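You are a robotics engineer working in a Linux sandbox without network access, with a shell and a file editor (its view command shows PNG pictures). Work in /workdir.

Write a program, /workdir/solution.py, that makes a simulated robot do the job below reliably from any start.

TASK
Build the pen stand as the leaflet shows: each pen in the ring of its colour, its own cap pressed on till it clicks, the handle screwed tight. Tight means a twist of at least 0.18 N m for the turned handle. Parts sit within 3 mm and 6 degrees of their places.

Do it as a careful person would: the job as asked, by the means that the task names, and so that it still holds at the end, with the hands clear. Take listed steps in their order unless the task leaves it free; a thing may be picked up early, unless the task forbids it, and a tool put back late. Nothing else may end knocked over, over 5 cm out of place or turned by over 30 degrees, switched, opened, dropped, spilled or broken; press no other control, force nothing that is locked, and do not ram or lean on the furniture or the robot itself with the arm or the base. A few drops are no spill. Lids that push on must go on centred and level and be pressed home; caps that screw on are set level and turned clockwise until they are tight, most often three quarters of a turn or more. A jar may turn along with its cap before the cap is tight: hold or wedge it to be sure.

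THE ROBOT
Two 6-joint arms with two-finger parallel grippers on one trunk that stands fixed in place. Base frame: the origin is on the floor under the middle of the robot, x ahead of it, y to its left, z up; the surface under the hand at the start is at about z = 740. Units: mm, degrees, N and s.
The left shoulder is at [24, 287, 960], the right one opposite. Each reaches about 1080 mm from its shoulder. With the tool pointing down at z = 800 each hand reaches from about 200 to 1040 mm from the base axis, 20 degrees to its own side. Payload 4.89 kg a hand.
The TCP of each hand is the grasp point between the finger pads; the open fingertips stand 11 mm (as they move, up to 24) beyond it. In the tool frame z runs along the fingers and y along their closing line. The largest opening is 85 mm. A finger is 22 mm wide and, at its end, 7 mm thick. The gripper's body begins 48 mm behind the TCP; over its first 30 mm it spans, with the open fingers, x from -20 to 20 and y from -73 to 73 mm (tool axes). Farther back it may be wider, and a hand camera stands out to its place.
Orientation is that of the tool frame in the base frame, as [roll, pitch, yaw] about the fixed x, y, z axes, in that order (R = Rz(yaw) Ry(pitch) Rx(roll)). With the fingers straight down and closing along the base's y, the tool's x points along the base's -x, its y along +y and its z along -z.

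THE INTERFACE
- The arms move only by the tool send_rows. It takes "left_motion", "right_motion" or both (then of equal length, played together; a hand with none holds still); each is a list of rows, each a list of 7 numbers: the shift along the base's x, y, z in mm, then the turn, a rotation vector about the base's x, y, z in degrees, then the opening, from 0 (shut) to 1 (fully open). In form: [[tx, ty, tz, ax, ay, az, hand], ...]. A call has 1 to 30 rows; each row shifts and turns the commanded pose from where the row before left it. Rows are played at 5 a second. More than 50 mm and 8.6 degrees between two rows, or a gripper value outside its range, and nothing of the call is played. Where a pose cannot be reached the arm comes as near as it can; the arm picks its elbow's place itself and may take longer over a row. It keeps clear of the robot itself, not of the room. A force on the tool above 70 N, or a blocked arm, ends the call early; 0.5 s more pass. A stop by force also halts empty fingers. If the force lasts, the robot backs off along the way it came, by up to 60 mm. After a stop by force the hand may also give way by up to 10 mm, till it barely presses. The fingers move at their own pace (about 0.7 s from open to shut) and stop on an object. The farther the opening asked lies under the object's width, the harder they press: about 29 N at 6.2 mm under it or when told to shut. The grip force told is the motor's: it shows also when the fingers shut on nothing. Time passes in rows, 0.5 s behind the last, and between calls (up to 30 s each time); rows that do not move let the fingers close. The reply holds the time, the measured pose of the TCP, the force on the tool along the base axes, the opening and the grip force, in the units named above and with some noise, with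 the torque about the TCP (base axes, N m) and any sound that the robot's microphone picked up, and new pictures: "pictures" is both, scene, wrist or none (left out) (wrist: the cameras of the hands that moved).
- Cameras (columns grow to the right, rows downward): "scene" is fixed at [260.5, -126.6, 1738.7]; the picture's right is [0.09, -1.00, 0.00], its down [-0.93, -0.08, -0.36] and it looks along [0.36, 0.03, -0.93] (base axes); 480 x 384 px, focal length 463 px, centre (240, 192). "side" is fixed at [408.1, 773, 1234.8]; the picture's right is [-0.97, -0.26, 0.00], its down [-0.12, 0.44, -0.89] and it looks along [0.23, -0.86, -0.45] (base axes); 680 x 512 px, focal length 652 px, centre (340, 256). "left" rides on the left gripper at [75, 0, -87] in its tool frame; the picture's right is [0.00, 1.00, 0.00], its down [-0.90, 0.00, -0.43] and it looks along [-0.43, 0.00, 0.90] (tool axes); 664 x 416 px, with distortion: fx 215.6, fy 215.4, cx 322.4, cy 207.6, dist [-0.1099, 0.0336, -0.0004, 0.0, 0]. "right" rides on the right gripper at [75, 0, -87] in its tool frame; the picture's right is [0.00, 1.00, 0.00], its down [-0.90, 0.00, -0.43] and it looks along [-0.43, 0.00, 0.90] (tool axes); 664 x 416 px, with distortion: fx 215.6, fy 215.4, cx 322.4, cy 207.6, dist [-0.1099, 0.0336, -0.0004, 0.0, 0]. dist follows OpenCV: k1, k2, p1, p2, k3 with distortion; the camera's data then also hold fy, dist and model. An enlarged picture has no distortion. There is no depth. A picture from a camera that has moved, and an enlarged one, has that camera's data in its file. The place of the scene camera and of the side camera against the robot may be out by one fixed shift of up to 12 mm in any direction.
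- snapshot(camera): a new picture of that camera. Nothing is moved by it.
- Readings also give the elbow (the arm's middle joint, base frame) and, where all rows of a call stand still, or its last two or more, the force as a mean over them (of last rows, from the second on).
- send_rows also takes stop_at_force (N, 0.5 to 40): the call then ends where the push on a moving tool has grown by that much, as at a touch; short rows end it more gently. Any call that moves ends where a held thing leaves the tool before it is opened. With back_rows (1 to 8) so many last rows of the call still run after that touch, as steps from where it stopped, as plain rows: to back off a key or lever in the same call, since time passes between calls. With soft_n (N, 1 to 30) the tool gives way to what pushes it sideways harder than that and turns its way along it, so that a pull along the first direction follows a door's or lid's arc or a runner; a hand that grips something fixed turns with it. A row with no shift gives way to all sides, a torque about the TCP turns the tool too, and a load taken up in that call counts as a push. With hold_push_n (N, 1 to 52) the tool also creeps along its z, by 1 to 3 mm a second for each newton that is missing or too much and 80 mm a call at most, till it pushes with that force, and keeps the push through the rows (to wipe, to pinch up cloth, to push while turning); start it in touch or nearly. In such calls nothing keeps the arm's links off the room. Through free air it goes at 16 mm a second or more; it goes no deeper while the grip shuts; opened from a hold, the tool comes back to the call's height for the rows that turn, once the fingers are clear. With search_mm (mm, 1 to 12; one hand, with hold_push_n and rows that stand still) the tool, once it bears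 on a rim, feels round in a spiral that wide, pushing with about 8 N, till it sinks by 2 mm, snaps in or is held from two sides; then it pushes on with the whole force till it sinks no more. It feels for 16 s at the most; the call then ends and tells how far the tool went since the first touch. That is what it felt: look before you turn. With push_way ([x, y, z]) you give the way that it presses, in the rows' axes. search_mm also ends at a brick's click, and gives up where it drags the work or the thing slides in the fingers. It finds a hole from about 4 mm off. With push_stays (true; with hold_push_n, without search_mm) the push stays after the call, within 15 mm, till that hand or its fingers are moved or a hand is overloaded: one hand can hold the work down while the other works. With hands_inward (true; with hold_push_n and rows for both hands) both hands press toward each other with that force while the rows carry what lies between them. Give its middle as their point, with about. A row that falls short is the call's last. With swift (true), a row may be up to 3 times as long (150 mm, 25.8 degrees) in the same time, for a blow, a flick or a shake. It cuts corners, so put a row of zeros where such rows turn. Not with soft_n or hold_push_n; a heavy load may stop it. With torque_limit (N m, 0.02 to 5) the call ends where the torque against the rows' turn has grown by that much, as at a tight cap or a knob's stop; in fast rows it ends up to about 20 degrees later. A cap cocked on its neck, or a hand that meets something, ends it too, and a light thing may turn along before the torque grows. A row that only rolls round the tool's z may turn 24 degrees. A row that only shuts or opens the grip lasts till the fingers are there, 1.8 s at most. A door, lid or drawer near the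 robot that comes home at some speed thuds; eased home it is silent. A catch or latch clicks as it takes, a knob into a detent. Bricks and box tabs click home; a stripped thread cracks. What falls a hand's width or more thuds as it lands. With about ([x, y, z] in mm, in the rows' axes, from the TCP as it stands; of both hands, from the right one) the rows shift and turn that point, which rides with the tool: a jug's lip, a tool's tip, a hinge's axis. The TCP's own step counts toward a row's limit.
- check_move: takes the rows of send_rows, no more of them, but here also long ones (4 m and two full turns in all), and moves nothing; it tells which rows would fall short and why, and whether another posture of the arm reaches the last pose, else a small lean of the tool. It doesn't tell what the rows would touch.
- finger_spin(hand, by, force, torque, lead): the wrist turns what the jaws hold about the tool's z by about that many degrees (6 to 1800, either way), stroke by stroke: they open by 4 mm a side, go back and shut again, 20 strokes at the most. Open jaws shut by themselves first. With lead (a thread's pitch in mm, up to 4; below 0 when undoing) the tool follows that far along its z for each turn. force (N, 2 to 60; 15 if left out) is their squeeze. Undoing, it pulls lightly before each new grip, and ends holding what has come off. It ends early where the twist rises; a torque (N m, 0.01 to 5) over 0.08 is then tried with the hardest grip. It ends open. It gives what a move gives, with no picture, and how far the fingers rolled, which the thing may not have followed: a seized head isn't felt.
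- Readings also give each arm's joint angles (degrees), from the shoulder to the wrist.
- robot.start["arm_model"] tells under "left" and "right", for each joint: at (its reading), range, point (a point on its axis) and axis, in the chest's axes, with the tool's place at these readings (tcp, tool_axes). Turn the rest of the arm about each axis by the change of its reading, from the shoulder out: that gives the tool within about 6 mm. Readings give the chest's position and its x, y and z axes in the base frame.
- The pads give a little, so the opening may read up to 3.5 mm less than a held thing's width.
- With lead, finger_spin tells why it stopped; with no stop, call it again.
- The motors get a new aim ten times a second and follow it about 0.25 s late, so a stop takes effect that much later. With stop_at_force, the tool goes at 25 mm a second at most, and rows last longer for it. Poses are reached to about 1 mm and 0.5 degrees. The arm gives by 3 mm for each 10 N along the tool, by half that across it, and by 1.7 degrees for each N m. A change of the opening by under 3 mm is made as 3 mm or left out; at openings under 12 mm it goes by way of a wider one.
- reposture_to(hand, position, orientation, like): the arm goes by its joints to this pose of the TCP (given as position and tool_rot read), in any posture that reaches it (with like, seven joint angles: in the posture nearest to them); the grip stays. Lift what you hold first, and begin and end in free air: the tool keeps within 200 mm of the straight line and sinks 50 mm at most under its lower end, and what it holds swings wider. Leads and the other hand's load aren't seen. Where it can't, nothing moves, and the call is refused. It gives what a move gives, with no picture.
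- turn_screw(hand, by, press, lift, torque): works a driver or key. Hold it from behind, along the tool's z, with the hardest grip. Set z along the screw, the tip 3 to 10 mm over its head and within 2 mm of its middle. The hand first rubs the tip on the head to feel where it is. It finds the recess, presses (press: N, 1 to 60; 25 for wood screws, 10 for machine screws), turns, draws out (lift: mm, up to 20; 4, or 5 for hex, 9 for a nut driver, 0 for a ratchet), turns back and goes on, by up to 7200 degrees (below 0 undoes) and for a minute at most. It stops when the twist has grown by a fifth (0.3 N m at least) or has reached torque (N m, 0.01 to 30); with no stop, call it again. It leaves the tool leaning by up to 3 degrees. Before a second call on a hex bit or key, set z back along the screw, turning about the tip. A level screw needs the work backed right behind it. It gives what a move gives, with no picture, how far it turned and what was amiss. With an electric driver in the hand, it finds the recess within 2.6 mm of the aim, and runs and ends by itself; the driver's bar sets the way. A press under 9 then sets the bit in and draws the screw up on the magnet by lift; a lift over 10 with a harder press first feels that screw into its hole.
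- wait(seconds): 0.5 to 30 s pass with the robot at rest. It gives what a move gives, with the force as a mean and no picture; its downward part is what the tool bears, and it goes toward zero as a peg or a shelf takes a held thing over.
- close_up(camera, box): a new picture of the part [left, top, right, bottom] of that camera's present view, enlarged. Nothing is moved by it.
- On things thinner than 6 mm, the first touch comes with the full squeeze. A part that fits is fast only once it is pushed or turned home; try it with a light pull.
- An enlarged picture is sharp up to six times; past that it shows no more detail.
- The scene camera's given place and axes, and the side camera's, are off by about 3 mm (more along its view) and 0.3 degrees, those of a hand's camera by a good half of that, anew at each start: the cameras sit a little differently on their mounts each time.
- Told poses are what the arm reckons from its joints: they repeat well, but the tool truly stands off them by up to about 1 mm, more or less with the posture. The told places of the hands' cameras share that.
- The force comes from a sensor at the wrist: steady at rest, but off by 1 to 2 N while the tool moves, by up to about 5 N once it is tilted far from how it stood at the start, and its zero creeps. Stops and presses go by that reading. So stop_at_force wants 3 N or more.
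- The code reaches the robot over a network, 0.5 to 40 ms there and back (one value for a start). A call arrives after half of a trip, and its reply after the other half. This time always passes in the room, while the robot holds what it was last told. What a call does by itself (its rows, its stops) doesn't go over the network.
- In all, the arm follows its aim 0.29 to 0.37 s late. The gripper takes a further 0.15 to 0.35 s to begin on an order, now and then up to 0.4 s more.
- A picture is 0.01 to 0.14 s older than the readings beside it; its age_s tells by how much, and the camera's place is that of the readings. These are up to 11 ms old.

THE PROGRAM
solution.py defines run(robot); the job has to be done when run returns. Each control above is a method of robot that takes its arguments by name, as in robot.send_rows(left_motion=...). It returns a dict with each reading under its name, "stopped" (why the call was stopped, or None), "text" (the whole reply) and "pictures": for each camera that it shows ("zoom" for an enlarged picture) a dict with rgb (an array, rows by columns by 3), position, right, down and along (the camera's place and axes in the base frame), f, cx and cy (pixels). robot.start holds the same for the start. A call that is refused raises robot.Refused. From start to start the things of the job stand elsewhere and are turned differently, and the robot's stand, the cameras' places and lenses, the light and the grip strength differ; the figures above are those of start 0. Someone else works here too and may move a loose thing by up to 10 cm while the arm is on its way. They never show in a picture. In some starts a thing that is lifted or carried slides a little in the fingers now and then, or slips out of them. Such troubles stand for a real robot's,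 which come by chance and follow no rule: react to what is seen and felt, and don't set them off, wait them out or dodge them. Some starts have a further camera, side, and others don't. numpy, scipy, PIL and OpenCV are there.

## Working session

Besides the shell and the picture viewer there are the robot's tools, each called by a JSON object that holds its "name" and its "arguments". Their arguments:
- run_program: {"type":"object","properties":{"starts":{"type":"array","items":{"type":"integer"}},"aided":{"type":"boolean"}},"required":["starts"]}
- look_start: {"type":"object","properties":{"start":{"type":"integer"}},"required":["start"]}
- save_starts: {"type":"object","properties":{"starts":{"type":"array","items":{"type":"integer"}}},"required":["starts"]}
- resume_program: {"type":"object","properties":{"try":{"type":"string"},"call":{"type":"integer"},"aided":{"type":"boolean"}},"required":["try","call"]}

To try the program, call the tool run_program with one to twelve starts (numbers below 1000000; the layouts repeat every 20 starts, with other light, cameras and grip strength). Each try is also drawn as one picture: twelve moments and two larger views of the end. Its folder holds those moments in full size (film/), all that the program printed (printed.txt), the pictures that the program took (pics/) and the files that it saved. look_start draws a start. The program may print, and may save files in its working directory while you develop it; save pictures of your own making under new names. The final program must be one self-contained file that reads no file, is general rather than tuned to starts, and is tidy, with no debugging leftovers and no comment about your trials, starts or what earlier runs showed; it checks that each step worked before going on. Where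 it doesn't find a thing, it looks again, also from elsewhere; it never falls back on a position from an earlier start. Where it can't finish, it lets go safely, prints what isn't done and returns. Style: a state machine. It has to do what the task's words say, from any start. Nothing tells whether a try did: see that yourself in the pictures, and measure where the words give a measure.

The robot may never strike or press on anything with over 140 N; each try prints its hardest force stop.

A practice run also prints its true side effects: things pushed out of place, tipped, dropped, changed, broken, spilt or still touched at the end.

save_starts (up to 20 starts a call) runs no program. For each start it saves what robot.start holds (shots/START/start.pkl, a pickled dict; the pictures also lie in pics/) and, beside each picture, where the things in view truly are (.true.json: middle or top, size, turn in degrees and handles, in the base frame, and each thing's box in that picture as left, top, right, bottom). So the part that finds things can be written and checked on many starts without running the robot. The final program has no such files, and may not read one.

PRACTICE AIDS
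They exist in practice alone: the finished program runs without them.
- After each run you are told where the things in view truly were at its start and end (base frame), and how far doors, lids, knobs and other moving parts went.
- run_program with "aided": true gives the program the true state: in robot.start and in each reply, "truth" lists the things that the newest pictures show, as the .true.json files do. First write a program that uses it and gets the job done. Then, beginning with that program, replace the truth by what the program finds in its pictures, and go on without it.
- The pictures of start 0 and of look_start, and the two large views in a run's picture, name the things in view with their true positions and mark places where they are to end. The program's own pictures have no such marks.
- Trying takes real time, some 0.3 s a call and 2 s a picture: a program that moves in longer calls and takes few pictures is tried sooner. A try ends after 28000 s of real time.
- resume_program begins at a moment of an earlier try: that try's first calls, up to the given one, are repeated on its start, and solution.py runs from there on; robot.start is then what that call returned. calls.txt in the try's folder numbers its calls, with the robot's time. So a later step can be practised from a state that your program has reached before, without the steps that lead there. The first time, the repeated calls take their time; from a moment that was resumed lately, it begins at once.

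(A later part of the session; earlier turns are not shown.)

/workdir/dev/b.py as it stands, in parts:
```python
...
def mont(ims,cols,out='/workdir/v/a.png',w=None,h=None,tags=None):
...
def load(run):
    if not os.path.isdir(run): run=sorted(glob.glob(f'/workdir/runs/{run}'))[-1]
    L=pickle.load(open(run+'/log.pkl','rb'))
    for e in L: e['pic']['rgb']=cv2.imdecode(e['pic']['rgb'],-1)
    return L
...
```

{"name": "run_program", "arguments": {"starts": [11,13,15,14,17,18,19,4], "aided": true}}

```text
start 11: the program ran to its end; ended at 1073 s after 593 calls; force stops 0; side effects: none; picture: runs/023_start11/film.png
truly, at the start (base frame, mm): wooden sleeve middle [659.0, -257.0, 771.0], turned -55.0 degrees; clear guide disc middle [777.0, 409.0, 761.0], turned 171.0 degrees; red paint pen middle [595.0, 239.0, 812.0], turned -90.0 degrees; orange paint pen middle [775.0, 215.0, 812.0], turned -90.0 degrees; yellow paint pen middle [595.0, 380.0, 812.0], turned -90.0 degrees; green paint pen middle [720.0, 215.0, 812.0], turned -90.0 degrees; blue paint pen middle [595.0, 286.0, 812.0], turned -90.0 degrees; purple paint pen middle [595.0, 192.0, 812.0], turned -90.0 degrees; pink paint pen middle [595.0, 333.0, 812.0], turned -90.0 degrees; red pen cap middle [500.0, -155.0, 748.0], turned -153.0 degrees; orange pen cap middle [622.0, -143.0, 759.0], turned -54.0 degrees; yellow pen cap middle [557.0, -37.0, 759.0], turned 59.0 degrees; green pen cap middle [613.0, -300.0, 748.0], turned -2.0 degrees; blue pen cap middle [763.0, -226.0, 759.0], turned 97.0 degrees; purple pen cap middle [750.0, -86.0, 759.0], turned 142.0 degrees; pink pen cap middle [714.0, -58.0, 759.0], turned 93.0 degrees
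truly, at the end (base frame, mm): wooden sleeve middle [649.0, 81.0, 795.0], turned -57.0 degrees; clear guide disc middle [650.0, 80.0, 825.0], turned 165.0 degrees; red paint pen middle [600.0, 82.0, 824.0], turned -32.0 degrees; orange paint pen middle [617.0, 43.0, 824.0], turned -123.0 degrees; yellow paint pen middle [659.0, 31.0, 824.0], turned -32.0 degrees; green paint pen middle [694.0, 57.0, 824.0], turned -82.0 degrees; blue paint pen middle [695.0, 100.0, 824.0], turned -92.0 degrees; purple paint pen middle [663.0, 129.0, 824.0], turned -102.0 degrees; pink paint pen middle [621.0, 121.0, 824.0], turned -63.0 degrees; red pen cap middle [600.0, 82.0, 872.0], turned 141.0 degrees; orange pen cap middle [617.0, 43.0, 872.0], turned 178.0 degrees; yellow pen cap middle [659.0, 31.0, 872.0], turned 178.0 degrees; green pen cap middle [694.0, 57.0, 872.0], turned 177.0 degrees; blue pen cap middle [695.0, 100.0, 872.0], turned 177.0 degrees; purple pen cap middle [663.0, 129.0, 872.0], turned 177.0 degrees; pink pen cap middle [621.0, 121.0, 872.0], turned -166.0 degrees
the sleeve is in its place
pick: the left arm was stopped: stopped in row 4 (left hand): the held thing left the tool; the commanded pose is now the measured one
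the disc is in its place
the red pen is in its place
the orange pen is in its place
the yellow pen is in its place
the green pen is in its place
the blue pen is in its place
the purple pen is in its place
the pink pen is in its place
the red cap is in its place
the orange cap is in its place
the yellow cap is in its place
the green cap is in its place
the blue cap is in its place
the purple cap is in its place
the pink cap is in its place
the handle is in its place
the pen stand is built

start 13: the program ran to its end; ended at 1048 s after 588 calls; force stops 0; side effects: none; picture: runs/023_start13/film.png
truly, at the start (base frame, mm): wooden sleeve middle [546.0, -98.0, 771.0], turned -41.0 degrees; clear guide disc middle [634.0, 370.0, 761.0], turned -155.0 degrees; red paint pen middle [495.0, 239.0, 812.0], turned -90.0 degrees; orange paint pen middle [675.0, 215.0, 812.0], turned -90.0 degrees; yellow paint pen middle [495.0, 380.0, 812.0], turned -90.0 degrees; green paint pen middle [620.0, 215.0, 812.0], turned -90.0 degrees; blue paint pen middle [495.0, 286.0, 812.0], turned -90.0 degrees; purple paint pen middle [495.0, 192.0, 812.0], turned -90.0 degrees; pink paint pen middle [495.0, 333.0, 812.0], turned -90.0 degrees; red pen cap middle [591.0, -115.0, 759.0], turned -54.0 degrees; orange pen cap middle [609.0, -247.0, 759.0], turned 146.0 degrees; yellow pen cap middle [698.0, -168.0, 759.0], turned 19.0 degrees; green pen cap middle [493.0, -306.0, 748.0], turned -135.0 degrees; blue pen cap middle [644.0, -130.0, 759.0], turned -113.0 degrees; purple pen cap middle [455.0, -147.0, 759.0], turned 47.0 degrees; pink pen cap middle [638.0, -80.0, 759.0], turned -99.0 degrees
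truly, at the end (base frame, mm): wooden sleeve middle [550.0, 79.0, 795.0], turned -86.0 degrees; clear guide disc middle [550.0, 80.0, 825.0], turned -142.0 degrees; red paint pen middle [501.0, 80.0, 824.0], turned -31.0 degrees; orange paint pen middle [519.0, 41.0, 824.0], turned -120.0 degrees; yellow paint pen middle [561.0, 30.0, 824.0], turned -33.0 degrees; green paint pen middle [595.0, 57.0, 824.0], turned -80.0 degrees; blue paint pen middle [596.0, 101.0, 824.0], turned -90.0 degrees; purple paint pen middle [562.0, 128.0, 824.0], turned -100.0 degrees; pink paint pen middle [520.0, 119.0, 824.0], turned -60.0 degrees; red pen cap middle [501.0, 80.0, 872.0], turned 179.0 degrees; orange pen cap middle [519.0, 41.0, 872.0], turned 179.0 degrees; yellow pen cap middle [561.0, 30.0, 872.0], turned 147.0 degrees; green pen cap middle [595.0, 57.0, 872.0], turned 179.0 degrees; blue pen cap middle [596.0, 101.0, 872.0], turned 179.0 degrees; purple pen cap middle [562.0, 128.0, 872.0], turned 177.0 degrees; pink pen cap middle [520.0, 119.0, 872.0], turned 179.0 degrees
the sleeve is in its place
the disc is in its place
the red pen is in its place
the orange pen is in its place
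the yellow pen is in its place
the green pen is in its place
the blue pen is in its place
the purple pen is in its place
the pink pen is in its place
the red cap is in its place
the orange cap is in its place
the yellow cap is in its place
the green cap is in its place
the blue cap is in its place
the purple cap is in its place
the pink cap is in its place
the handle is in its place
the pen stand is built

start 15: the program ran to its end; ended at 1027 s after 577 calls; force stops 0; side effects: none; picture: runs/023_start15/film.png
truly, at the start (base frame, mm): wooden sleeve middle [530.0, -54.0, 751.0], turned 101.0 degrees; clear guide disc middle [798.0, 408.0, 761.0], turned 26.0 degrees; red paint pen middle [595.0, 239.0, 812.0], turned -90.0 degrees; orange paint pen middle [775.0, 215.0, 812.0], turned -90.0 degrees; yellow paint pen middle [595.0, 380.0, 812.0], turned -90.0 degrees; green paint pen middle [720.0, 215.0, 812.0], turned -90.0 degrees; blue paint pen middle [595.0, 286.0, 812.0], turned -90.0 degrees; purple paint pen middle [595.0, 192.0, 812.0], turned -90.0 degrees; pink paint pen middle [595.0, 333.0, 812.0], turned -90.0 degrees; red pen cap middle [674.0, 226.0, 759.0], turned -78.0 degrees; orange pen cap middle [643.0, -246.0, 759.0], turned -100.0 degrees; yellow pen cap middle [740.0, -57.0, 759.0], turned 104.0 degrees; green pen cap middle [556.0, -281.0, 754.0], turned 176.0 degrees; blue pen cap middle [705.0, -139.0, 759.0], turned -140.0 degrees; purple pen cap middle [734.0, -256.0, 759.0], turned 109.0 degrees; pink pen cap middle [646.0, 285.0, 759.0], turned -16.0 degrees
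truly, at the end (base frame, mm): wooden sleeve middle [650.0, 81.0, 795.0], turned 106.0 degrees; clear guide disc middle [650.0, 79.0, 825.0], turned 12.0 degrees; red paint pen middle [601.0, 81.0, 824.0], turned -31.0 degrees; orange paint pen middle [619.0, 41.0, 824.0], turned -121.0 degrees; yellow paint pen middle [661.0, 30.0, 824.0], turned -31.0 degrees; green paint pen middle [695.0, 57.0, 824.0], turned -81.0 degrees; blue paint pen middle [696.0, 101.0, 824.0], turned -91.0 degrees; purple paint pen middle [662.0, 128.0, 824.0], turned -101.0 degrees; pink paint pen middle [620.0, 119.0, 824.0], turned -62.0 degrees; red pen cap middle [601.0, 81.0, 872.0], turned 0.0 degrees; orange pen cap middle [619.0, 41.0, 872.0], turned 179.0 degrees; yellow pen cap middle [661.0, 30.0, 872.0], turned 178.0 degrees; green pen cap middle [695.0, 57.0, 872.0], turned 180.0 degrees; blue pen cap middle [696.0, 101.0, 872.0], turned 180.0 degrees; purple pen cap middle [662.0, 128.0, 872.0], turned 177.0 degrees; pink pen cap middle [620.0, 119.0, 872.0], turned -3.0 degrees
the sleeve is in its place
the disc is in its place
the red pen is in its place
the orange pen is in its place
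the yellow pen is in its place
the green pen is in its place
the blue pen is in its place
the purple pen is in its place
the pink pen is in its place
the red cap is in its place
the orange cap is in its place
the yellow cap is in its place
the green cap is in its place
the blue cap is in its place
the purple cap is in its place
the pink cap is in its place
the handle is in its place
the pen stand is built

start 14: the program ran to its end; ended at 1259 s after 663 calls; force stops 0; side effects: none; picture: runs/023_start14/film.png
truly, at the start (base frame, mm): wooden sleeve middle [722.0, -232.0, 771.0], turned -81.0 degrees; clear guide disc middle [793.0, 337.0, 761.0], turned 55.0 degrees; red paint pen middle [645.0, 239.0, 812.0], turned -90.0 degrees; orange paint pen middle [825.0, 215.0, 812.0], turned -90.0 degrees; yellow paint pen middle [645.0, 380.0, 812.0], turned -90.0 degrees; green paint pen middle [770.0, 215.0, 812.0], turned -90.0 degrees; blue paint pen middle [645.0, 286.0, 812.0], turned -90.0 degrees; purple paint pen middle [645.0, 192.0, 812.0], turned -90.0 degrees; pink paint pen middle [645.0, 333.0, 812.0], turned -90.0 degrees; red pen cap middle [715.0, 180.0, 759.0], turned -90.0 degrees; orange pen cap middle [533.0, 75.0, 748.0], turned -32.0 degrees; yellow pen cap middle [809.0, 88.0, 759.0], turned 103.0 degrees; green pen cap middle [640.0, -313.0, 748.0], turned -102.0 degrees; blue pen cap middle [594.0, -171.0, 756.0], turned 78.0 degrees; purple pen cap middle [917.0, -149.0, 748.0], turned -159.0 degrees; pink pen cap middle [568.0, 233.0, 748.0], turned 167.0 degrees
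truly, at the end (base frame, mm): wooden sleeve middle [700.0, 80.0, 795.0], turned -63.0 degrees; clear guide disc middle [700.0, 80.0, 825.0], turned 66.0 degrees; red paint pen middle [650.0, 78.0, 824.0], turned -28.0 degrees; orange paint pen middle [670.0, 40.0, 824.0], turned -118.0 degrees; yellow paint pen middle [713.0, 32.0, 824.0], turned -28.0 degrees; green paint pen middle [746.0, 59.0, 824.0], turned -78.0 degrees; blue paint pen middle [744.0, 104.0, 824.0], turned -88.0 degrees; purple paint pen middle [709.0, 129.0, 824.0], turned -98.0 degrees; pink paint pen middle [667.0, 118.0, 824.0], turned -58.0 degrees; red pen cap middle [650.0, 78.0, 872.0], turned 2.0 degrees; orange pen cap middle [670.0, 40.0, 872.0], turned 75.0 degrees; yellow pen cap middle [713.0, 32.0, 872.0], turned 143.0 degrees; green pen cap middle [746.0, 59.0, 872.0], turned -177.0 degrees; blue pen cap middle [744.0, 104.0, 872.0], turned -176.0 degrees; purple pen cap middle [709.0, 129.0, 872.0], turned -179.0 degrees; pink pen cap middle [667.0, 118.0, 872.0], turned 111.0 degrees
the sleeve is in its place
the disc is in its place
the red pen is in its place
the orange pen is in its place
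the yellow pen is in its place
the green pen is in its place
the blue pen is in its place
the purple pen is in its place
the pink pen is in its place
the red cap is in its place
the orange cap is in its place
the yellow cap is in its place
the green cap is in its place
the blue cap is in its place
the purple cap is in its place
insert: the right arm was stopped: stopped in row 5 (right hand): the held thing left the tool; the commanded pose is now the measured one
the pink cap is in its place
pick: the right arm was stopped: stopped in row 4 (right hand): the held thing left the tool; the commanded pose is now the measured one
the handle is in its place
the pen stand is built

start 17: the program ran to its end; ended at 1080 s after 602 calls; force stops 0; side effects: none; picture: runs/023_start17/film.png
truly, at the start (base frame, mm): wooden sleeve middle [700.0, -29.0, 771.0], turned -85.0 degrees; clear guide disc middle [736.0, 347.0, 761.0], turned 4.0 degrees; red paint pen middle [545.0, 189.0, 812.0], turned -90.0 degrees; orange paint pen middle [725.0, 165.0, 812.0], turned -90.0 degrees; yellow paint pen middle [545.0, 330.0, 812.0], turned -90.0 degrees; green paint pen middle [670.0, 165.0, 812.0], turned -90.0 degrees; blue paint pen middle [545.0, 236.0, 812.0], turned -90.0 degrees; purple paint pen middle [545.0, 142.0, 812.0], turned -90.0 degrees; pink paint pen middle [545.0, 283.0, 812.0], turned -90.0 degrees; red pen cap middle [583.0, -105.0, 759.0], turned 86.0 degrees; orange pen cap middle [664.0, -188.0, 759.0], turned 177.0 degrees; yellow pen cap middle [627.0, -255.0, 759.0], turned -159.0 degrees; green pen cap middle [564.0, -253.0, 759.0], turned -172.0 degrees; blue pen cap middle [664.0, -278.0, 759.0], turned -154.0 degrees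; purple pen cap middle [536.0, -142.0, 760.0], turned -72.0 degrees; pink pen cap middle [619.0, -195.0, 759.0], turned 67.0 degrees
truly, at the end (base frame, mm): wooden sleeve middle [600.0, 30.0, 795.0], turned -85.0 degrees; clear guide disc middle [600.0, 30.0, 825.0], turned 12.0 degrees; red paint pen middle [551.0, 31.0, 824.0], turned -30.0 degrees; orange paint pen middle [568.0, -9.0, 824.0], turned -120.0 degrees; yellow paint pen middle [611.0, -19.0, 824.0], turned -30.0 degrees; green paint pen middle [645.0, 8.0, 824.0], turned -80.0 degrees; blue paint pen middle [645.0, 52.0, 824.0], turned -90.0 degrees; purple paint pen middle [612.0, 79.0, 824.0], turned -100.0 degrees; pink paint pen middle [569.0, 69.0, 824.0], turned -60.0 degrees; red pen cap middle [551.0, 31.0, 872.0], turned 180.0 degrees; orange pen cap middle [568.0, -9.0, 872.0], turned 170.0 degrees; yellow pen cap middle [611.0, -19.0, 872.0], turned -180.0 degrees; green pen cap middle [645.0, 8.0, 872.0], turned -178.0 degrees; blue pen cap middle [645.0, 52.0, 872.0], turned -180.0 degrees; purple pen cap middle [612.0, 79.0, 872.0], turned 180.0 degrees; pink pen cap middle [569.0, 69.0, 872.0], turned 180.0 degrees
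the sleeve is in its place
the disc is in its place
the red pen is in its place
the orange pen is in its place
the yellow pen is in its place
the green pen is in its place
the blue pen is in its place
the purple pen is in its place
the pink pen is in its place
the red cap is in its place
the orange cap is in its place
the yellow cap is in its place
the green cap is in its place
the blue cap is in its place
the purple cap is in its place
the pink cap is in its place
the handle is in its place
the pen stand is built

start 18: the program ran to its end; ended at 1451 s after 755 calls; force stops 0; side effects: none; picture: runs/023_start18/film.png
truly, at the start (base frame, mm): wooden sleeve middle [481.0, -260.0, 751.0], turned 85.0 degrees; clear guide disc middle [658.0, 295.0, 761.0], turned -60.0 degrees; red paint pen middle [545.0, 139.0, 812.0], turned -90.0 degrees; orange paint pen middle [725.0, 115.0, 812.0], turned -90.0 degrees; yellow paint pen middle [545.0, 280.0, 812.0], turned -90.0 degrees; green paint pen middle [670.0, 115.0, 812.0], turned -90.0 degrees; blue paint pen middle [545.0, 186.0, 812.0], turned -90.0 degrees; purple paint pen middle [545.0, 92.0, 812.0], turned -90.0 degrees; pink paint pen middle [545.0, 233.0, 812.0], turned -90.0 degrees; red pen cap middle [580.0, 102.0, 759.0], turned -6.0 degrees; orange pen cap middle [691.0, -352.0, 759.0], turned -66.0 degrees; yellow pen cap middle [779.0, -289.0, 748.0], turned -173.0 degrees; green pen cap middle [477.0, -346.0, 748.0], turned 168.0 degrees; blue pen cap middle [684.0, -255.0, 759.0], turned -90.0 degrees; purple pen cap middle [602.0, -301.0, 759.0], turned -85.0 degrees; pink pen cap middle [492.0, 120.0, 755.0], turned 112.0 degrees
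truly, at the end (base frame, mm): wooden sleeve middle [600.0, -20.0, 795.0], turned 107.0 degrees; clear guide disc middle [600.0, -20.0, 825.0], turned -38.0 degrees; red paint pen middle [550.0, -20.0, 824.0], turned -30.0 degrees; orange paint pen middle [569.0, -59.0, 824.0], turned -120.0 degrees; yellow paint pen middle [612.0, -69.0, 824.0], turned -30.0 degrees; green paint pen middle [645.0, -42.0, 824.0], turned -81.0 degrees; blue paint pen middle [645.0, 2.0, 824.0], turned -91.0 degrees; purple paint pen middle [611.0, 28.0, 824.0], turned -100.0 degrees; pink paint pen middle [569.0, 19.0, 824.0], turned -60.0 degrees; red pen cap middle [550.0, -20.0, 872.0], turned -2.0 degrees; orange pen cap middle [569.0, -59.0, 872.0], turned -179.0 degrees; yellow pen cap middle [612.0, -69.0, 872.0], turned 36.0 degrees; green pen cap middle [645.0, -42.0, 872.0], turned -32.0 degrees; blue pen cap middle [645.0, 2.0, 872.0], turned -179.0 degrees; purple pen cap middle [611.0, 28.0, 872.0], turned 179.0 degrees; pink pen cap middle [569.0, 19.0, 872.0], turned -18.0 degrees
the sleeve is in its place
the disc is in its place
the red pen is in its place
the orange pen is in its place
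the yellow pen is in its place
the green pen is in its place
the blue pen is in its place
the purple pen is in its place
the pink pen is in its place
the orange cap is in its place
the yellow cap is in its place
the green cap is in its place
the blue cap is in its place
the purple cap is in its place
the pink cap is in its place
inspect: the fingers have no room at the red cap
inspect: the fingers have no room at the red cap
inspect: the fingers have no room at the red cap
inspect: the fingers have no room at the red cap
the red cap is in its place
the handle is in its place
the pen stand is built

start 19: the program ran to its end; ended at 1081 s after 592 calls; force stops 0; side effects: none; picture: runs/023_start19/film.png
truly, at the start (base frame, mm): wooden sleeve middle [623.0, -113.0, 771.0], turned -111.0 degrees; clear guide disc middle [605.0, 292.0, 761.0], turned 158.0 degrees; red paint pen middle [495.0, 189.0, 812.0], turned -90.0 degrees; orange paint pen middle [675.0, 165.0, 812.0], turned -90.0 degrees; yellow paint pen middle [495.0, 330.0, 812.0], turned -90.0 degrees; green paint pen middle [620.0, 165.0, 812.0], turned -90.0 degrees; blue paint pen middle [495.0, 236.0, 812.0], turned -90.0 degrees; purple paint pen middle [495.0, 142.0, 812.0], turned -90.0 degrees; pink paint pen middle [495.0, 283.0, 812.0], turned -90.0 degrees; red pen cap middle [541.0, -122.0, 759.0], turned 31.0 degrees; orange pen cap middle [522.0, -170.0, 759.0], turned 25.0 degrees; yellow pen cap middle [597.0, -247.0, 759.0], turned 96.0 degrees; green pen cap middle [436.0, -242.0, 754.0], turned 63.0 degrees; blue pen cap middle [568.0, -288.0, 759.0], turned 136.0 degrees; purple pen cap middle [502.0, -73.0, 759.0], turned 20.0 degrees; pink pen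 cap middle [644.0, -218.0, 759.0], turned -91.0 degrees
truly, at the end (base frame, mm): wooden sleeve middle [550.0, 31.0, 795.0], turned -110.0 degrees; clear guide disc middle [550.0, 31.0, 825.0], turned 167.0 degrees; red paint pen middle [501.0, 30.0, 824.0], turned -30.0 degrees; orange paint pen middle [518.0, -9.0, 824.0], turned -120.0 degrees; yellow paint pen middle [562.0, -19.0, 824.0], turned -30.0 degrees; green paint pen middle [595.0, 9.0, 824.0], turned -80.0 degrees; blue paint pen middle [595.0, 52.0, 824.0], turned -91.0 degrees; purple paint pen middle [561.0, 79.0, 824.0], turned -101.0 degrees; pink paint pen middle [519.0, 69.0, 824.0], turned -60.0 degrees; red pen cap middle [501.0, 30.0, 872.0], turned 179.0 degrees; orange pen cap middle [518.0, -9.0, 872.0], turned -178.0 degrees; yellow pen cap middle [562.0, -19.0, 872.0], turned 179.0 degrees; green pen cap middle [595.0, 9.0, 872.0], turned -161.0 degrees; blue pen cap middle [595.0, 52.0, 872.0], turned -179.0 degrees; purple pen cap middle [561.0, 79.0, 872.0], turned -179.0 degrees; pink pen cap middle [519.0, 69.0, 872.0], turned 179.0 degrees
the sleeve is in its place
the disc is in its place
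the red pen is in its place
the orange pen is in its place
the yellow pen is in its place
the green pen is in its place
the blue pen is in its place
the purple pen is in its place
the pink pen is in its place
the red cap is in its place
the orange cap is in its place
the yellow cap is in its place
the green cap is in its place
the blue cap is in its place
the purple cap is in its place
the pink cap is in its place
the handle is in its place
the pen stand is built

start 4: the program ran to its end; ended at 1142 s after 622 calls; force stops 0; side effects: none; picture: runs/023_start4/film.png
truly, at the start (base frame, mm): wooden sleeve middle [659.0, 89.0, 771.0], turned 85.0 degrees; clear guide disc middle [665.0, 379.0, 761.0], turned 1.0 degrees; red paint pen middle [495.0, 239.0, 812.0], turned -90.0 degrees; orange paint pen middle [675.0, 215.0, 812.0], turned -90.0 degrees; yellow paint pen middle [495.0, 380.0, 812.0], turned -90.0 degrees; green paint pen middle [620.0, 215.0, 812.0], turned -90.0 degrees; blue paint pen middle [495.0, 286.0, 812.0], turned -90.0 degrees; purple paint pen middle [495.0, 192.0, 812.0], turned -90.0 degrees; pink paint pen middle [495.0, 333.0, 812.0], turned -90.0 degrees; red pen cap middle [465.0, -184.0, 759.0], turned -160.0 degrees; orange pen cap middle [674.0, -240.0, 759.0], turned 12.0 degrees; yellow pen cap middle [611.0, -32.0, 759.0], turned 9.0 degrees; green pen cap middle [465.0, -270.0, 756.0], turned -158.0 degrees; blue pen cap middle [637.0, -227.0, 759.0], turned -14.0 degrees; purple pen cap middle [658.0, -77.0, 759.0], turned -30.0 degrees; pink pen cap middle [435.0, -146.0, 748.0], turned 175.0 degrees
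truly, at the end (base frame, mm): wooden sleeve middle [551.0, 80.0, 795.0], turned 84.0 degrees; clear guide disc middle [550.0, 80.0, 825.0], turned 12.0 degrees; red paint pen middle [501.0, 80.0, 824.0], turned -33.0 degrees; orange paint pen middle [518.0, 41.0, 824.0], turned -121.0 degrees; yellow paint pen middle [562.0, 31.0, 824.0], turned -31.0 degrees; green paint pen middle [595.0, 58.0, 824.0], turned -80.0 degrees; blue paint pen middle [595.0, 102.0, 824.0], turned -91.0 degrees; purple paint pen middle [562.0, 129.0, 824.0], turned -100.0 degrees; pink paint pen middle [520.0, 119.0, 824.0], turned -60.0 degrees; red pen cap middle [501.0, 80.0, 872.0], turned -180.0 degrees; orange pen cap middle [518.0, 41.0, 872.0], turned -179.0 degrees; yellow pen cap middle [562.0, 31.0, 872.0], turned 179.0 degrees; green pen cap middle [595.0, 58.0, 872.0], turned 175.0 degrees; blue pen cap middle [595.0, 102.0, 872.0], turned 178.0 degrees; purple pen cap middle [562.0, 129.0, 872.0], turned -151.0 degrees; pink pen cap middle [520.0, 119.0, 872.0], turned 106.0 degrees
the sleeve is in its place
insert: the left arm was stopped: stopped in row 6 (left hand): the held thing left the tool; the commanded pose is now the measured one
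the disc is in its place
the red pen is in its place
the orange pen is in its place
the yellow pen is in its place
the green pen is in its place
the blue pen is in its place
the purple pen is in its place
the pink pen is in its place
the red cap is in its place
the orange cap is in its place
the yellow cap is in its place
the green cap is in its place
the blue cap is in its place
the purple cap is in its place
the pink cap is in its place
the handle is in its place
the pen stand is built
```

```bash
cd /workdir; python dev/odd.py '023*' | cut -c1-170; cd dev; python - <<'E'
from b import *
L=load('023_start18'); es=[e for e in L if e['tag']=='inspect red cap']; s=[e for e in L if e['tag'].startswith('survey')]
mont([e['pic']['rgb'] for e in (es[0],es[1],s[3],s[4])],2,w=600)
E
```

```text
== 023_start11
pick disc #77 | TROUBLE the left arm was stopped: stopped in row 4 (left hand): the held thing left the tool; the commanded pose is now the measured one
insert handle #572 | feel 4.6
== 023_start13
insert red pen #145 | load True q0.81 d [-1.3,0.0,-2.4] 1deg before err [-0.7,-0.4,0.5] 1deg after err [0.6,-0.3,2.9] 1deg
insert red cap #319 | load True q0.98 d [0.2,-0.2,-3.8] 0deg before err [-0.5,0.2,-2.9] 0deg after err [-0.7,0.0,0.9] 0deg
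insert blue cap #463 | load True q0.96 d [-0.4,-0.0,-3.2] 0deg before err [-0.8,-0.0,-2.6] 0deg after err [-0.4,-0.1,0.6] 1deg
insert handle #567 | feel 4.7
== 023_start14
inspect blue cap #434 | study False 2 err [0.4,-0.6,0.9] 179deg  hollow [-9.0,-9.0]
insert pink cap #527 | HEARD  thud
   .. | TROUBLE the right arm was stopped: stopped in row 5 (right hand): the held thing left the tool; the commanded pose is now the measured one
pick handle #591 | TROUBLE the right arm was stopped: stopped in row 4 (right hand): the held thing left the tool; the commanded pose is now the measured one
insert handle #642 | feel 4.6
== 023_start15
== 023_start17
insert red pen #124 | load True q0.79 d [-0.9,0.5,-2.0] 1deg before err [-1.0,-0.2,0.6] 1deg after err [-0.1,0.3,2.7] 2deg
hand_over handle #570 | load True q0.84 d [-0.1,-0.3,2.5] 7deg before  after
insert handle #581 | feel 4.9
== 023_start18
survey #29 | update missing | sleeve:err [2.1,-0.2,5.5] 12deg
pick handle SHIFT #127 | shift [0.2,0.1,0.0] cost 7.0 open 27.8 tilt 11
pick red pen #142 | shift None cost 0.7 open 28.0 tilt 0
pick red pen #150 | shift None cost 0.7 open 28.0 tilt 0
insert purple pen #275 | load True q0.73 d [-0.7,0.2,-1.5] 0deg before err [-0.5,-0.2,1.4] 0deg after err [0.2,-0.0,2.8] 0deg
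pick green cap #389 | feel 1.4
inspect pink cap #511 | study False 2 err [0.1,-0.4,0.9] 177deg  hollow [-9.0,-9.0]
inspect red cap #548 | TROUBLE the fingers have no room at the red cap
inspect red cap #578 | TROUBLE the fingers have no room at the red cap
inspect red cap #607 | TROUBLE the fingers have no room at the red cap
inspect red cap #636 | TROUBLE the fingers have no room at the red cap
pick red cap SHIFT #669 | shift [0.9,-0.7,0.0] cost 16.8 open 45.4 tilt 15
insert handle #734 | feel 4.7
== 023_start19
pick orange cap #336 | shift [0.9,-1.0,0.0] cost 9.7 open 29.2 tilt 0
inspect green cap #401 | study False 2 err [-0.4,0.5,-0.1] 3deg  hollow [-9.0,-9.0]
hand_over green cap #414 | load True q0.85 d [0.3,-0.0,-1.3] 5deg before err [-0.1,1.2,-0.3] 10deg after err [-0.1,0.1,0.4] 9deg  hollow [-9.0,-0.1]
insert handle #571 | feel 4.5
== 023_start4
insert disc #85 | TROUBLE the left arm was stopped: stopped in row 6 (left hand): the held thing left the tool; the commanded pose is now the measured one
pick blue cap #470 | shift None cost 0.2 open 29.2 tilt 0
insert handle #601 | feel 5.0
```

View /workdir/v/a.png

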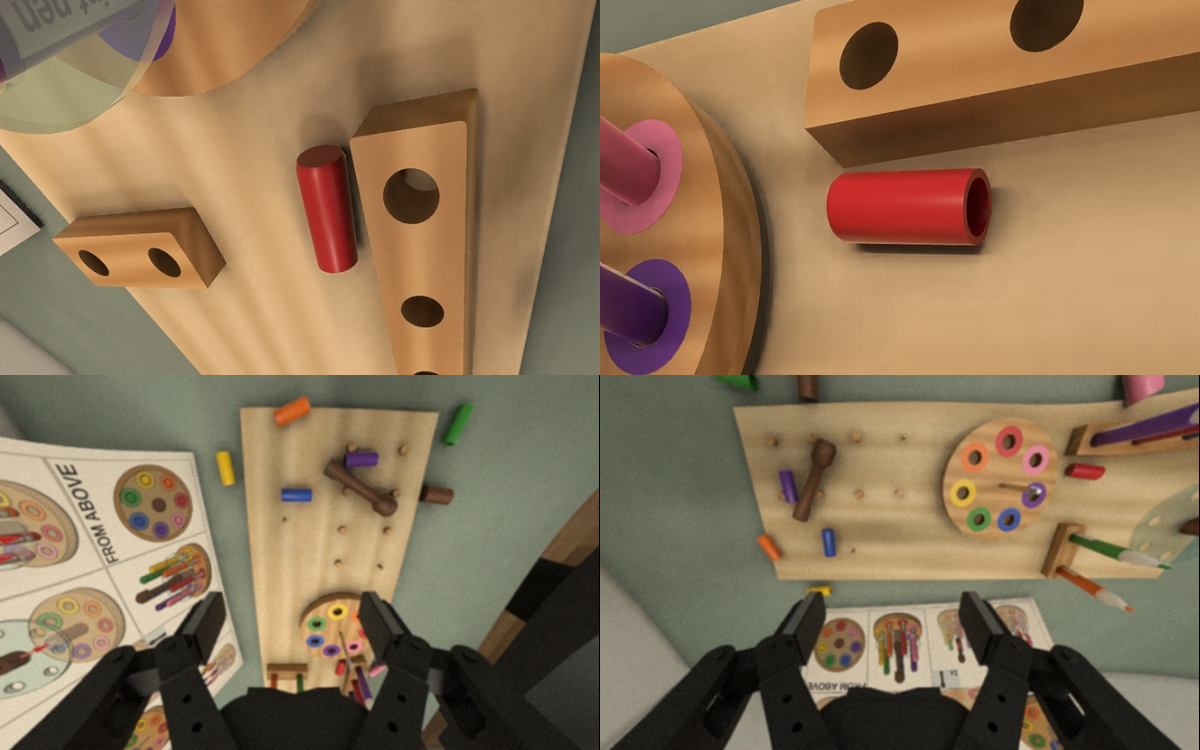

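```bash
cd /workdir; ls; ls runs | tail -5; wc -l src/*.py; df -h . | tail -1
```

```text
dev
pics
runs
shots
solution.py
src
start0
v
023_start15
023_start17
023_start18
023_start19
023_start4
   119 src/10_head.py
   116 src/20_camera.py
    54 src/25_colour.py
    39 src/28_hand.py
   218 src/30_arm.py
   125 src/40_stand.py
   402 src/45_part.py
   417 src/50_scene.py
   318 src/60_plan.py
   495 src/70_job.py
  2303 total
/dev/vda        252G  6.3G   75G   8% /
```

```bash
cd /workdir; cat src/10_head.py src/30_arm.py src/40_stand.py
```

```text
"""Builds the pen stand: sleeve, clear disc, seven pens, their caps and the handle.

The job is a state machine (class Job). Everything is found with the cameras: the
rings of the base calibrate both hand cameras, and the parts are fitted as solids of
revolution to their outlines. Parts that lie are passed from one hand to the other,
which leaves them along the fingers, ready to be set down from above.
Units are mm, degrees, N and N m.
"""
import collections
import contextlib
import copy
import functools
import itertools

import cv2
import numpy as np
from scipy.optimize import least_squares, linear_sum_assignment

X, Y, UP = np.eye(3)

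# The kit. Levels count from the top face of the base.
BASE_RADIUS = 73.0
RING_CIRCLE = 50.0
RING_RADIUS = 17.0
RING_STEP = 360.0 / 7
ROD_TOP = 72.0
DISC_TOP = 44.0
NIB_TOP = 109.0
TRAY_LEVEL = -25.0
TABLE_LEVEL = -36.0
TABLE_HEIGHT = 740.0
TABLE_HALF = (402.0, 670.0)
WORK_HALF = (345.0, 600.0)  # how far from the base parts are looked for

# The tray that the kit comes on, about its own middle: pegs (x, y, radius, height),
# racks (x, y, half depth, half width, height) and the sockets in them.
TRAY_HALF = (125.0, 340.0)
TRAY_PEGS = ([(-15, y, 5.7, 10) for y in (-130, -185, -240, -295)]
             + [(-85, y, 5.7, 10) for y in (-185, -240, -295)]
             + [(-85, -125, 2.7, 13), (70, -200, 2.7, 13)])
TRAY_RACKS = [(-85, 206, 17.5, 112, 23), (67.5, 135, 46, 17.5, 23)]
TRAY_SOCKETS = [(-85, 112 + 47 * n) for n in range(5)] + [(40, 135), (95, 135)]
LEAFLET_WIDTH = 420.0
LEAFLET_HEIGHT = 275.0
LEAFLET_LEAN = 26.0

FULL_WIDTH = 85.0
WRIST_ROOM = 80.0  # how far the middles of the wrist's joints keep from a wall


class Trouble(Exception):
    """A step did not work out; it may be tried again."""


# ------------------------------------------------------------------ geometry

def unit(v):
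    v = np.asarray(v, float)
    return v / np.maximum(np.linalg.norm(v, axis=-1, keepdims=True), 1e-12)


def length(v):
    return float(np.linalg.norm(v))


def turn(vector):
    """The rotation matrix of a rotation vector in degrees."""
    return cv2.Rodrigues(np.radians(np.asarray(vector, float)))[0]


def turn_of(matrix):
    """The rotation vector of a matrix, in degrees."""
    return np.degrees(cv2.Rodrigues(np.ascontiguousarray(matrix, float))[0].ravel())


def angle(a, b):
    return float(np.degrees(np.arctan2(length(np.cross(a, b)), np.dot(a, b))))


def align(a, b):
    """The rotation vector that takes direction a to direction b the shortest way."""
    return unit(np.cross(a, b)) * angle(a, b)


def wrap(value, period=360.0):
    return (value + period / 2) % period - period / 2


def heading(degrees):
    """Level unit vectors with these bearings."""
    a = np.radians(degrees)
    return np.stack([np.cos(a), np.sin(a), 0 * a], -1)


def bearing(v):
    return float(np.degrees(np.arctan2(v[1], v[0])))


def frame(z, x):
    """Axes with the given z, and with x as near to the given one as can be."""
    z = unit(z)
    x = unit(np.asarray(x, float) - z * np.dot(x, z))
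    return np.column_stack([x, np.cross(z, x), z])


def across(axis):
    """Two unit vectors square to an axis."""
    axes = frame(axis, UP if abs(axis[2]) < 0.8 else X)
    return axes[:, 0], axes[:, 1]


def downward(yaw=0.0):
    """Fingers straight down; at yaw 0 the camera is on the robot's side."""
    return turn(UP * yaw) @ np.diag([-1.0, 1.0, -1.0])


def lean_and_yaw(axes):
    lean = align(-UP, axes[:, 2])
    return lean, bearing(-turn(-lean) @ axes[:, 0])


# ------------------------------------------------------------------ the robot

class Arm:
    """One arm: its readings, its kinematics and the rows that take it to a pose."""

    JOINTS = (0, 1, 3, 4, 5, 6)

    def __init__(self, name, readings):
        self.name = name
        self.side = 1.0 if name == "left" else -1.0
        self.readings = readings
        self.eye = Eye()
        self.lens = None  # the camera's last whole picture
        self.seat = None  # the camera's told pose in the tool's axes
        self.model = {k: np.array(v, float) for k, v in readings["arm_model"][name].items()}
        self.opening = float(np.clip(self.width / FULL_WIDTH, 0, 1))
        self.load = None  # the part that it holds, in the tool's axes
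        self.walls = []   # for each, a point on it and the direction into it

    def read(self, what):
        return np.array(self.readings[f"{self.name}_{what}"], float)

    @property
    def place(self):
        return self.read("position") + self.eye.offset

    @property
    def axes(self):
        roll, pitch, yaw = self.read("tool_rot")
        return turn(UP * yaw) @ turn(Y * pitch) @ turn(X * roll)

    @property
    def width(self):
        return float(self.read("grip_width"))

    @property
    def pose(self):
        return self.place, self.axes

    def take(self, part, between_pads=False):
        """Notes that the hand holds a part which is at this pose, or was as the pads shut on it."""
        self.load = part.moved(-self.place @ self.axes, self.axes.T)
        self.load.held = True
        if between_pads:
            self.load.centre[1] = 0
            if abs(self.load.axis[1]) < 0.5:
                self.load.axis = unit(self.load.axis * [1, 0, 1])

    def held(self):
        return self.load.moved(*self.pose)

    def body(self):
        """Points of the hand and its load, in the tool's axes."""
        if self.load is not None:
            return np.vstack([hand_points(self.width), self.load.skin(23)])
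        return np.vstack([hand_points(self.width), hand_points(self.opening * FULL_WIDTH)])

    def view(self, picture):
        view = View(picture, self.eye)
        view.leave_out_hand(*self.pose, self.width)
        return view

    def forward(self, joints):
        """The tool's pose at these joint angles, its derivatives, and the wrist's joints."""
        model, axes, shift, lines = self.model, np.eye(3), np.zeros(3), []
        for j in self.JOINTS:
            axis, point = axes @ model["axis"][j], axes @ model["point"][j] + shift
            step = turn(axis * (joints[j] - model["at"][j]))
            axes, shift = step @ axes, step @ (shift - point) + point
            lines.append((axis, point))
        tcp = axes @ model["tcp"] + shift
        axis, point = np.array(lines).transpose(1, 0, 2)
        slopes = np.vstack([np.cross(axis, tcp - point).T, axis.T])
        chest = self.readings["chest position"]
        return tcp + chest, axes @ model["tool_axes"].T, slopes, point[3:] + chest

    def room(self, wrist):
        """How far the wrist's joints are from the nearest wall."""
        return min((np.min((point - wrist) @ way) for point, way in self.walls), default=np.inf)

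    def follow(self, joints, poses):
        """The joint angles after passing through the poses, or None if one is out of reach."""
        joints, active = joints.copy(), list(self.JOINTS)
        low, high = (self.model["range"][active] + [3, -3]).T
        low[2] += 6
        least = min(WRIST_ROOM, self.room(self.forward(joints)[3]) - 2)
        for place, axes in poses:
            for _ in range(8):
                now, now_axes, slopes, wrist = self.forward(joints)
                error = np.append(place - now, np.radians(turn_of(axes @ now_axes.T)))
                if length(error[:3]) < 1 and length(error[3:]) < 0.01:
                    break
                step = np.degrees(np.linalg.lstsq(slopes, error, rcond=None)[0])
                joints[active] += step * min(1.0, 20 / (np.abs(step).max() + 1e-9))
            else:
                return None
            if np.any((joints[active] < low) | (joints[active] > high)) or self.room(wrist) < least:
                return None
        return joints

    def way(self, start, goal, joints, step):
        """Poses on a straight line, turning the way round that the wrist allows."""
        (lean, yaw), (goal_lean, goal_yaw) = lean_and_yaw(start[1]), lean_and_yaw(goal[1])
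        short = wrap(goal_yaw - yaw)
        for spin in (short, short - np.copysign(360, short)):
            count = int(np.ceil(max(1, length(goal[0] - start[0]) / step,
                                    (length(goal_lean - lean) + abs(spin)) / 8)))
            poses = [(start[0] + (goal[0] - start[0]) * t,
                      turn(lean + (goal_lean - lean) * t) @ downward(yaw + spin * t))
                     for t in np.arange(1, count + 1) / count]
            reached = self.follow(joints, poses)
            if reached is not None:
                return poses, reached
        raise Trouble(f"the {self.name} arm cannot reach {np.rint(goal[0])}")

    def reaches(self, *stops):
        try:
            self.rows(stops)
        except Trouble:
            return False
        return True

    def rows(self, stops, step=45.0):
        """Rows that lead through the poses, with a pause at each corner."""
        pose, joints, rows = self.pose, self.read("joint angles"), []
        for stop in stops:
            poses, joints = self.way(pose, stop, joints, step)
            rows += self.still(2 if rows else 0)
            for following in poses:
                rows.append(self.row(following[0] - pose[0], turn_of(following[1] @ pose[1].T)))
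                pose = following
        return rows

    def row(self, shift=(0, 0, 0), spin=(0, 0, 0)):
        return [*map(float, shift), *map(float, spin), self.opening]

    def still(self, count):
        return [self.row()] * count


class Rig:
    """The robot's controls, with the newest readings."""

    def __init__(self, robot):
        self.robot = robot
        self.readings = dict(robot.start)
        self.clicked = False  # set when a click is heard
        self.arms = [Arm(name, self.readings) for name in ("left", "right")]

    def other(self, arm):
        return self.arms[1 - self.arms.index(arm)]

    def call(self, control, **arguments):
        try:
            reply = getattr(self.robot, control)(**arguments)
        except self.robot.Refused as refusal:
            raise Trouble(f"{control} was refused: {refusal}") from refusal
        self.readings.update({k: v for k, v in reply.items() if k != "pictures"})
        self.clicked |= "heard: snap" in reply["text"]
        return reply

    def play(self, arm, rows, **options):
        """Plays rows until they end or are stopped. Gives the last reply."""
        for first in range(0, len(rows), 30):
            motion = {f"{arm.name}_motion": rows[first:first + 30]}
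            reply = self.call("send_rows", **motion, **options)
            if reply["stopped"]:
                break
        return reply

    def move(self, arm, *stops, step=45.0):
        """Moves through free air, and makes up for what the hand falls short."""
        place, axes = stops[-1]
        for tolerance in (3.0, 8.0):
            reply = self.play(arm, arm.rows(stops, step) + arm.still(1))
            if reply["stopped"]:
                raise Trouble(f"the {arm.name} arm was stopped: {reply['stopped']}")
            if max(length(arm.place - place), 2 * length(turn_of(arm.axes @ axes.T))) < tolerance:
                return
            stops = stops[-1:]
        raise Trouble(f"the {arm.name} hand did not get to {np.rint(place)}")

    def feel(self, arm, pose, force=5.0, step=2.5):
        """Moves slowly to a pose. Tells whether a touch ended the move."""
        return bool(self.play(arm, arm.rows([pose], step), stop_at_force=force)["stopped"])

    def grip(self, arm, width):
        """Drives the fingers to a width and gives the width that they came to."""
        arm.opening = float(np.clip(width / FULL_WIDTH, 0, 1))
        self.play(arm, arm.still(2))
        return arm.width

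    def picture(self, arm):
        """The whole view of a hand's camera."""
        arm.lens = self.call("snapshot", camera=arm.name)["pictures"][arm.name]
        place, axes = arm.read("position"), arm.axes
        told = frame(arm.lens["along"], arm.lens["right"])
        arm.seat = (arm.lens["position"] - place) @ axes, axes.T @ told
        return arm.view(arm.lens)

    def close_up(self, arm, points):
        """An enlarged picture from a hand's camera that holds these points."""
        if arm.lens is None:
            self.picture(arm)
        right, _, along = (arm.axes @ arm.seat[1]).T
        place = arm.read("position") + arm.axes @ arm.seat[0]
        lens = View(dict(arm.lens, position=place, right=right, along=along), arm.eye)
        pixels = np.clip(lens.project(points), 0, lens.size)
        low, high = pixels.min(0), pixels.max(0)
        share = np.max((high - low) / lens.size)
        if share > 0.75:
            return self.picture(arm)
        half = lens.size * max(share, 1 / 5) / 2
        middle = np.clip((low + high) / 2, half, lens.size - half)
        box = [int(round(v)) for v in (*(middle - half), *(middle + half))]
        return arm.view(self.call("close_up", camera=arm.name, box=box)["pictures"]["zoom"])


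# ------------------------------------------------------------------ the base

RINGS_SCORE = 0.55  # from this score on, spot_base has found the base


def level_grid(low, high, step, z):
    xs, ys = np.arange(low[0], high[0], step), np.arange(low[1], high[1], step)
    return np.stack(np.meshgrid(xs, ys, [z], indexing="ij"), -1)[:, :, 0]


def spot_base(view, z):
    """Seeks seven coloured rings on a circle. Gives the score, the middle and a ring's bearing."""
    step = 2.0
    grid = level_grid((250, -500), (1000, 500), step, z)
    pixels = view.project(grid)
    tint = tint_of(sample(view.rgb, pixels) + 6.0)
    radius = np.hypot(*np.mgrid[-12:13, -12:13]) * step
    ring = np.float32((radius > 9.5) & (radius < 15.5))
    around = np.float32((radius > 18.5) & (radius < 22.5))
    contrast = np.linalg.norm(cv2.filter2D(tint, -1, ring / ring.sum() - around / around.sum()),
                              axis=-1)
    contrast = np.sqrt(np.minimum(contrast, 0.2) / 0.2) * view.shows(pixels)
    best = (0.0, grid[0, 0], 0.0)
    for phase in np.arange(0, RING_STEP, 2.0):
        shifts = np.rint(heading(phase + RING_STEP * np.arange(7)) * RING_CIRCLE / step)
        score = sum(np.roll(contrast, (-int(i), -int(j)), (0, 1)) for i, j, _ in shifts) / 7
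        index = np.unravel_index(np.argmax(score), score.shape)
        if score[index] > best[0]:
            best = (float(score[index]), grid[index], float(phase))
    return best


def steps_in(profiles, span):
    """Where each row falls from 1 to 0, in samples, and how cleanly it does so."""
    total = np.pad(np.cumsum(profiles, 1), ((0, 0), (1, 0)))
    inside = total[:, span:-span] - total[:, :-2 * span]
    outside = total[:, 2 * span:] - total[:, span:-span]
    best, rows = np.argmax(inside - outside, 1), np.arange(len(profiles))
    inside, outside = inside[rows, best], outside[rows, best]
    return best + inside + outside - 0.5, (inside - outside) / span


class Base:
    """The pose of the base: the middle of its top face, and the bearing of ring 0."""

    def __init__(self, centre, phase):
        self.centre = np.array(centre, float)
        self.phase = float(phase)

    def rings(self):
        return self.centre + RING_CIRCLE * heading(self.phase + RING_STEP * np.arange(7))

    def corners(self):
        return self.centre + BASE_RADIUS * heading(np.arange(0, 360, 30))

    def ring_colours(self, view):
        spokes = heading(np.arange(0, 360, 10))
        pixels = view.project(self.rings()[:, None] + 12.7 * spokes)
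        return np.median(sample(view.rgb, pixels), axis=1)

    def ring_edges(self, view, covers=()):
        """Points on the rings' rims, as ring numbers and rays in the camera's axes."""
        spokes, radii = heading(np.arange(0, 360, 8)), np.arange(10.0, 24.1, 0.25)
        numbers, edges = [], []
        for number, middle in enumerate(self.rings()):
            points = middle + spokes[:, None] * radii[:, None]
            pixels = view.project(points)
            free = view.shows(pixels).all(1)
            for part in covers:
                free &= ~part.hides(view, points[:, 8::16], 1.5).any(1)
            if free.sum() < 6:
                continue
            tint = tint_of(sample(view.rgb, pixels[free]))
            ring, wood = np.median(tint[:, 10:18], (0, 1)), np.median(tint[:, 40:46], (0, 1))
            if length(ring - wood) < 0.035:
                continue
            share = np.clip((tint - wood) @ (ring - wood) / length(ring - wood) ** 2, 0, 1)
            index, clean = steps_in(share, 6)
            found = middle + spokes[free] * (radii[0] + 0.25 * index)[:, None]
            edges.extend(found[clean > 0.55])
            numbers.extend([number] * int(np.sum(clean > 0.55)))
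        rays = (np.reshape(edges, (-1, 3)) - view.place) @ view.axes
        return np.array(numbers, int), unit(rays)

    def fitted(self, views, covers=(), calibrate=False):
        """The base as these views show it, or None. Calibrating also corrects their camera."""
        base, eye = self, views[0].eye
        for _ in range(3):
            edges = [base.ring_edges(view, covers) for view in views]

            def misses(p):
                if calibrate:
                    eye.mount = p[5:].copy()
                rings, result = Base(p[:3], p[3]).rings(), []
                for view, (numbers, rays) in zip(views, edges):
                    view.correct()
                    rays = rays @ view.axes.T
                    points = view.place + rays * ((p[2] - view.place[2]) / rays[:, 2:])
                    result.append(np.linalg.norm(points - rings[numbers], axis=1) - p[4])
                return np.concatenate(result)

            def costs(p):
                expected = [(p[2] - self.centre[2]) * (0.3 if calibrate else 30),
                            (p[4] - RING_RADIUS) * 10]
                mount = p[5:] * np.repeat([1.0, 12.0], 3) if calibrate else []
                return np.concatenate([np.tanh(misses(p) / 3) * 3, expected, mount])

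            if len({n for numbers, _ in edges for n in numbers}) < 4:
                return None
            guess = np.concatenate([base.centre, [base.phase, RING_RADIUS],
                                    eye.mount if calibrate else []])
            weights = robust_weights(misses(guess), 0.4, len(costs(guess)))
            best = least_squares(lambda p: costs(p) * weights, guess, method="lm").x
            good = np.abs(misses(best)) < 0.8
            base = Base(best[:3], best[3])
        return base if good.sum() > 50 and good.mean() > 0.7 else None


def robust_weights(misses, least, count):
    """Weights that mute stray misses, padded with ones up to count."""
    limit = max(least, 2.5 * float(np.median(np.abs(misses))))
    return np.pad(1 / np.sqrt(1 + (misses / limit) ** 4), (0, count - len(misses)),
                  constant_values=1.0)
```

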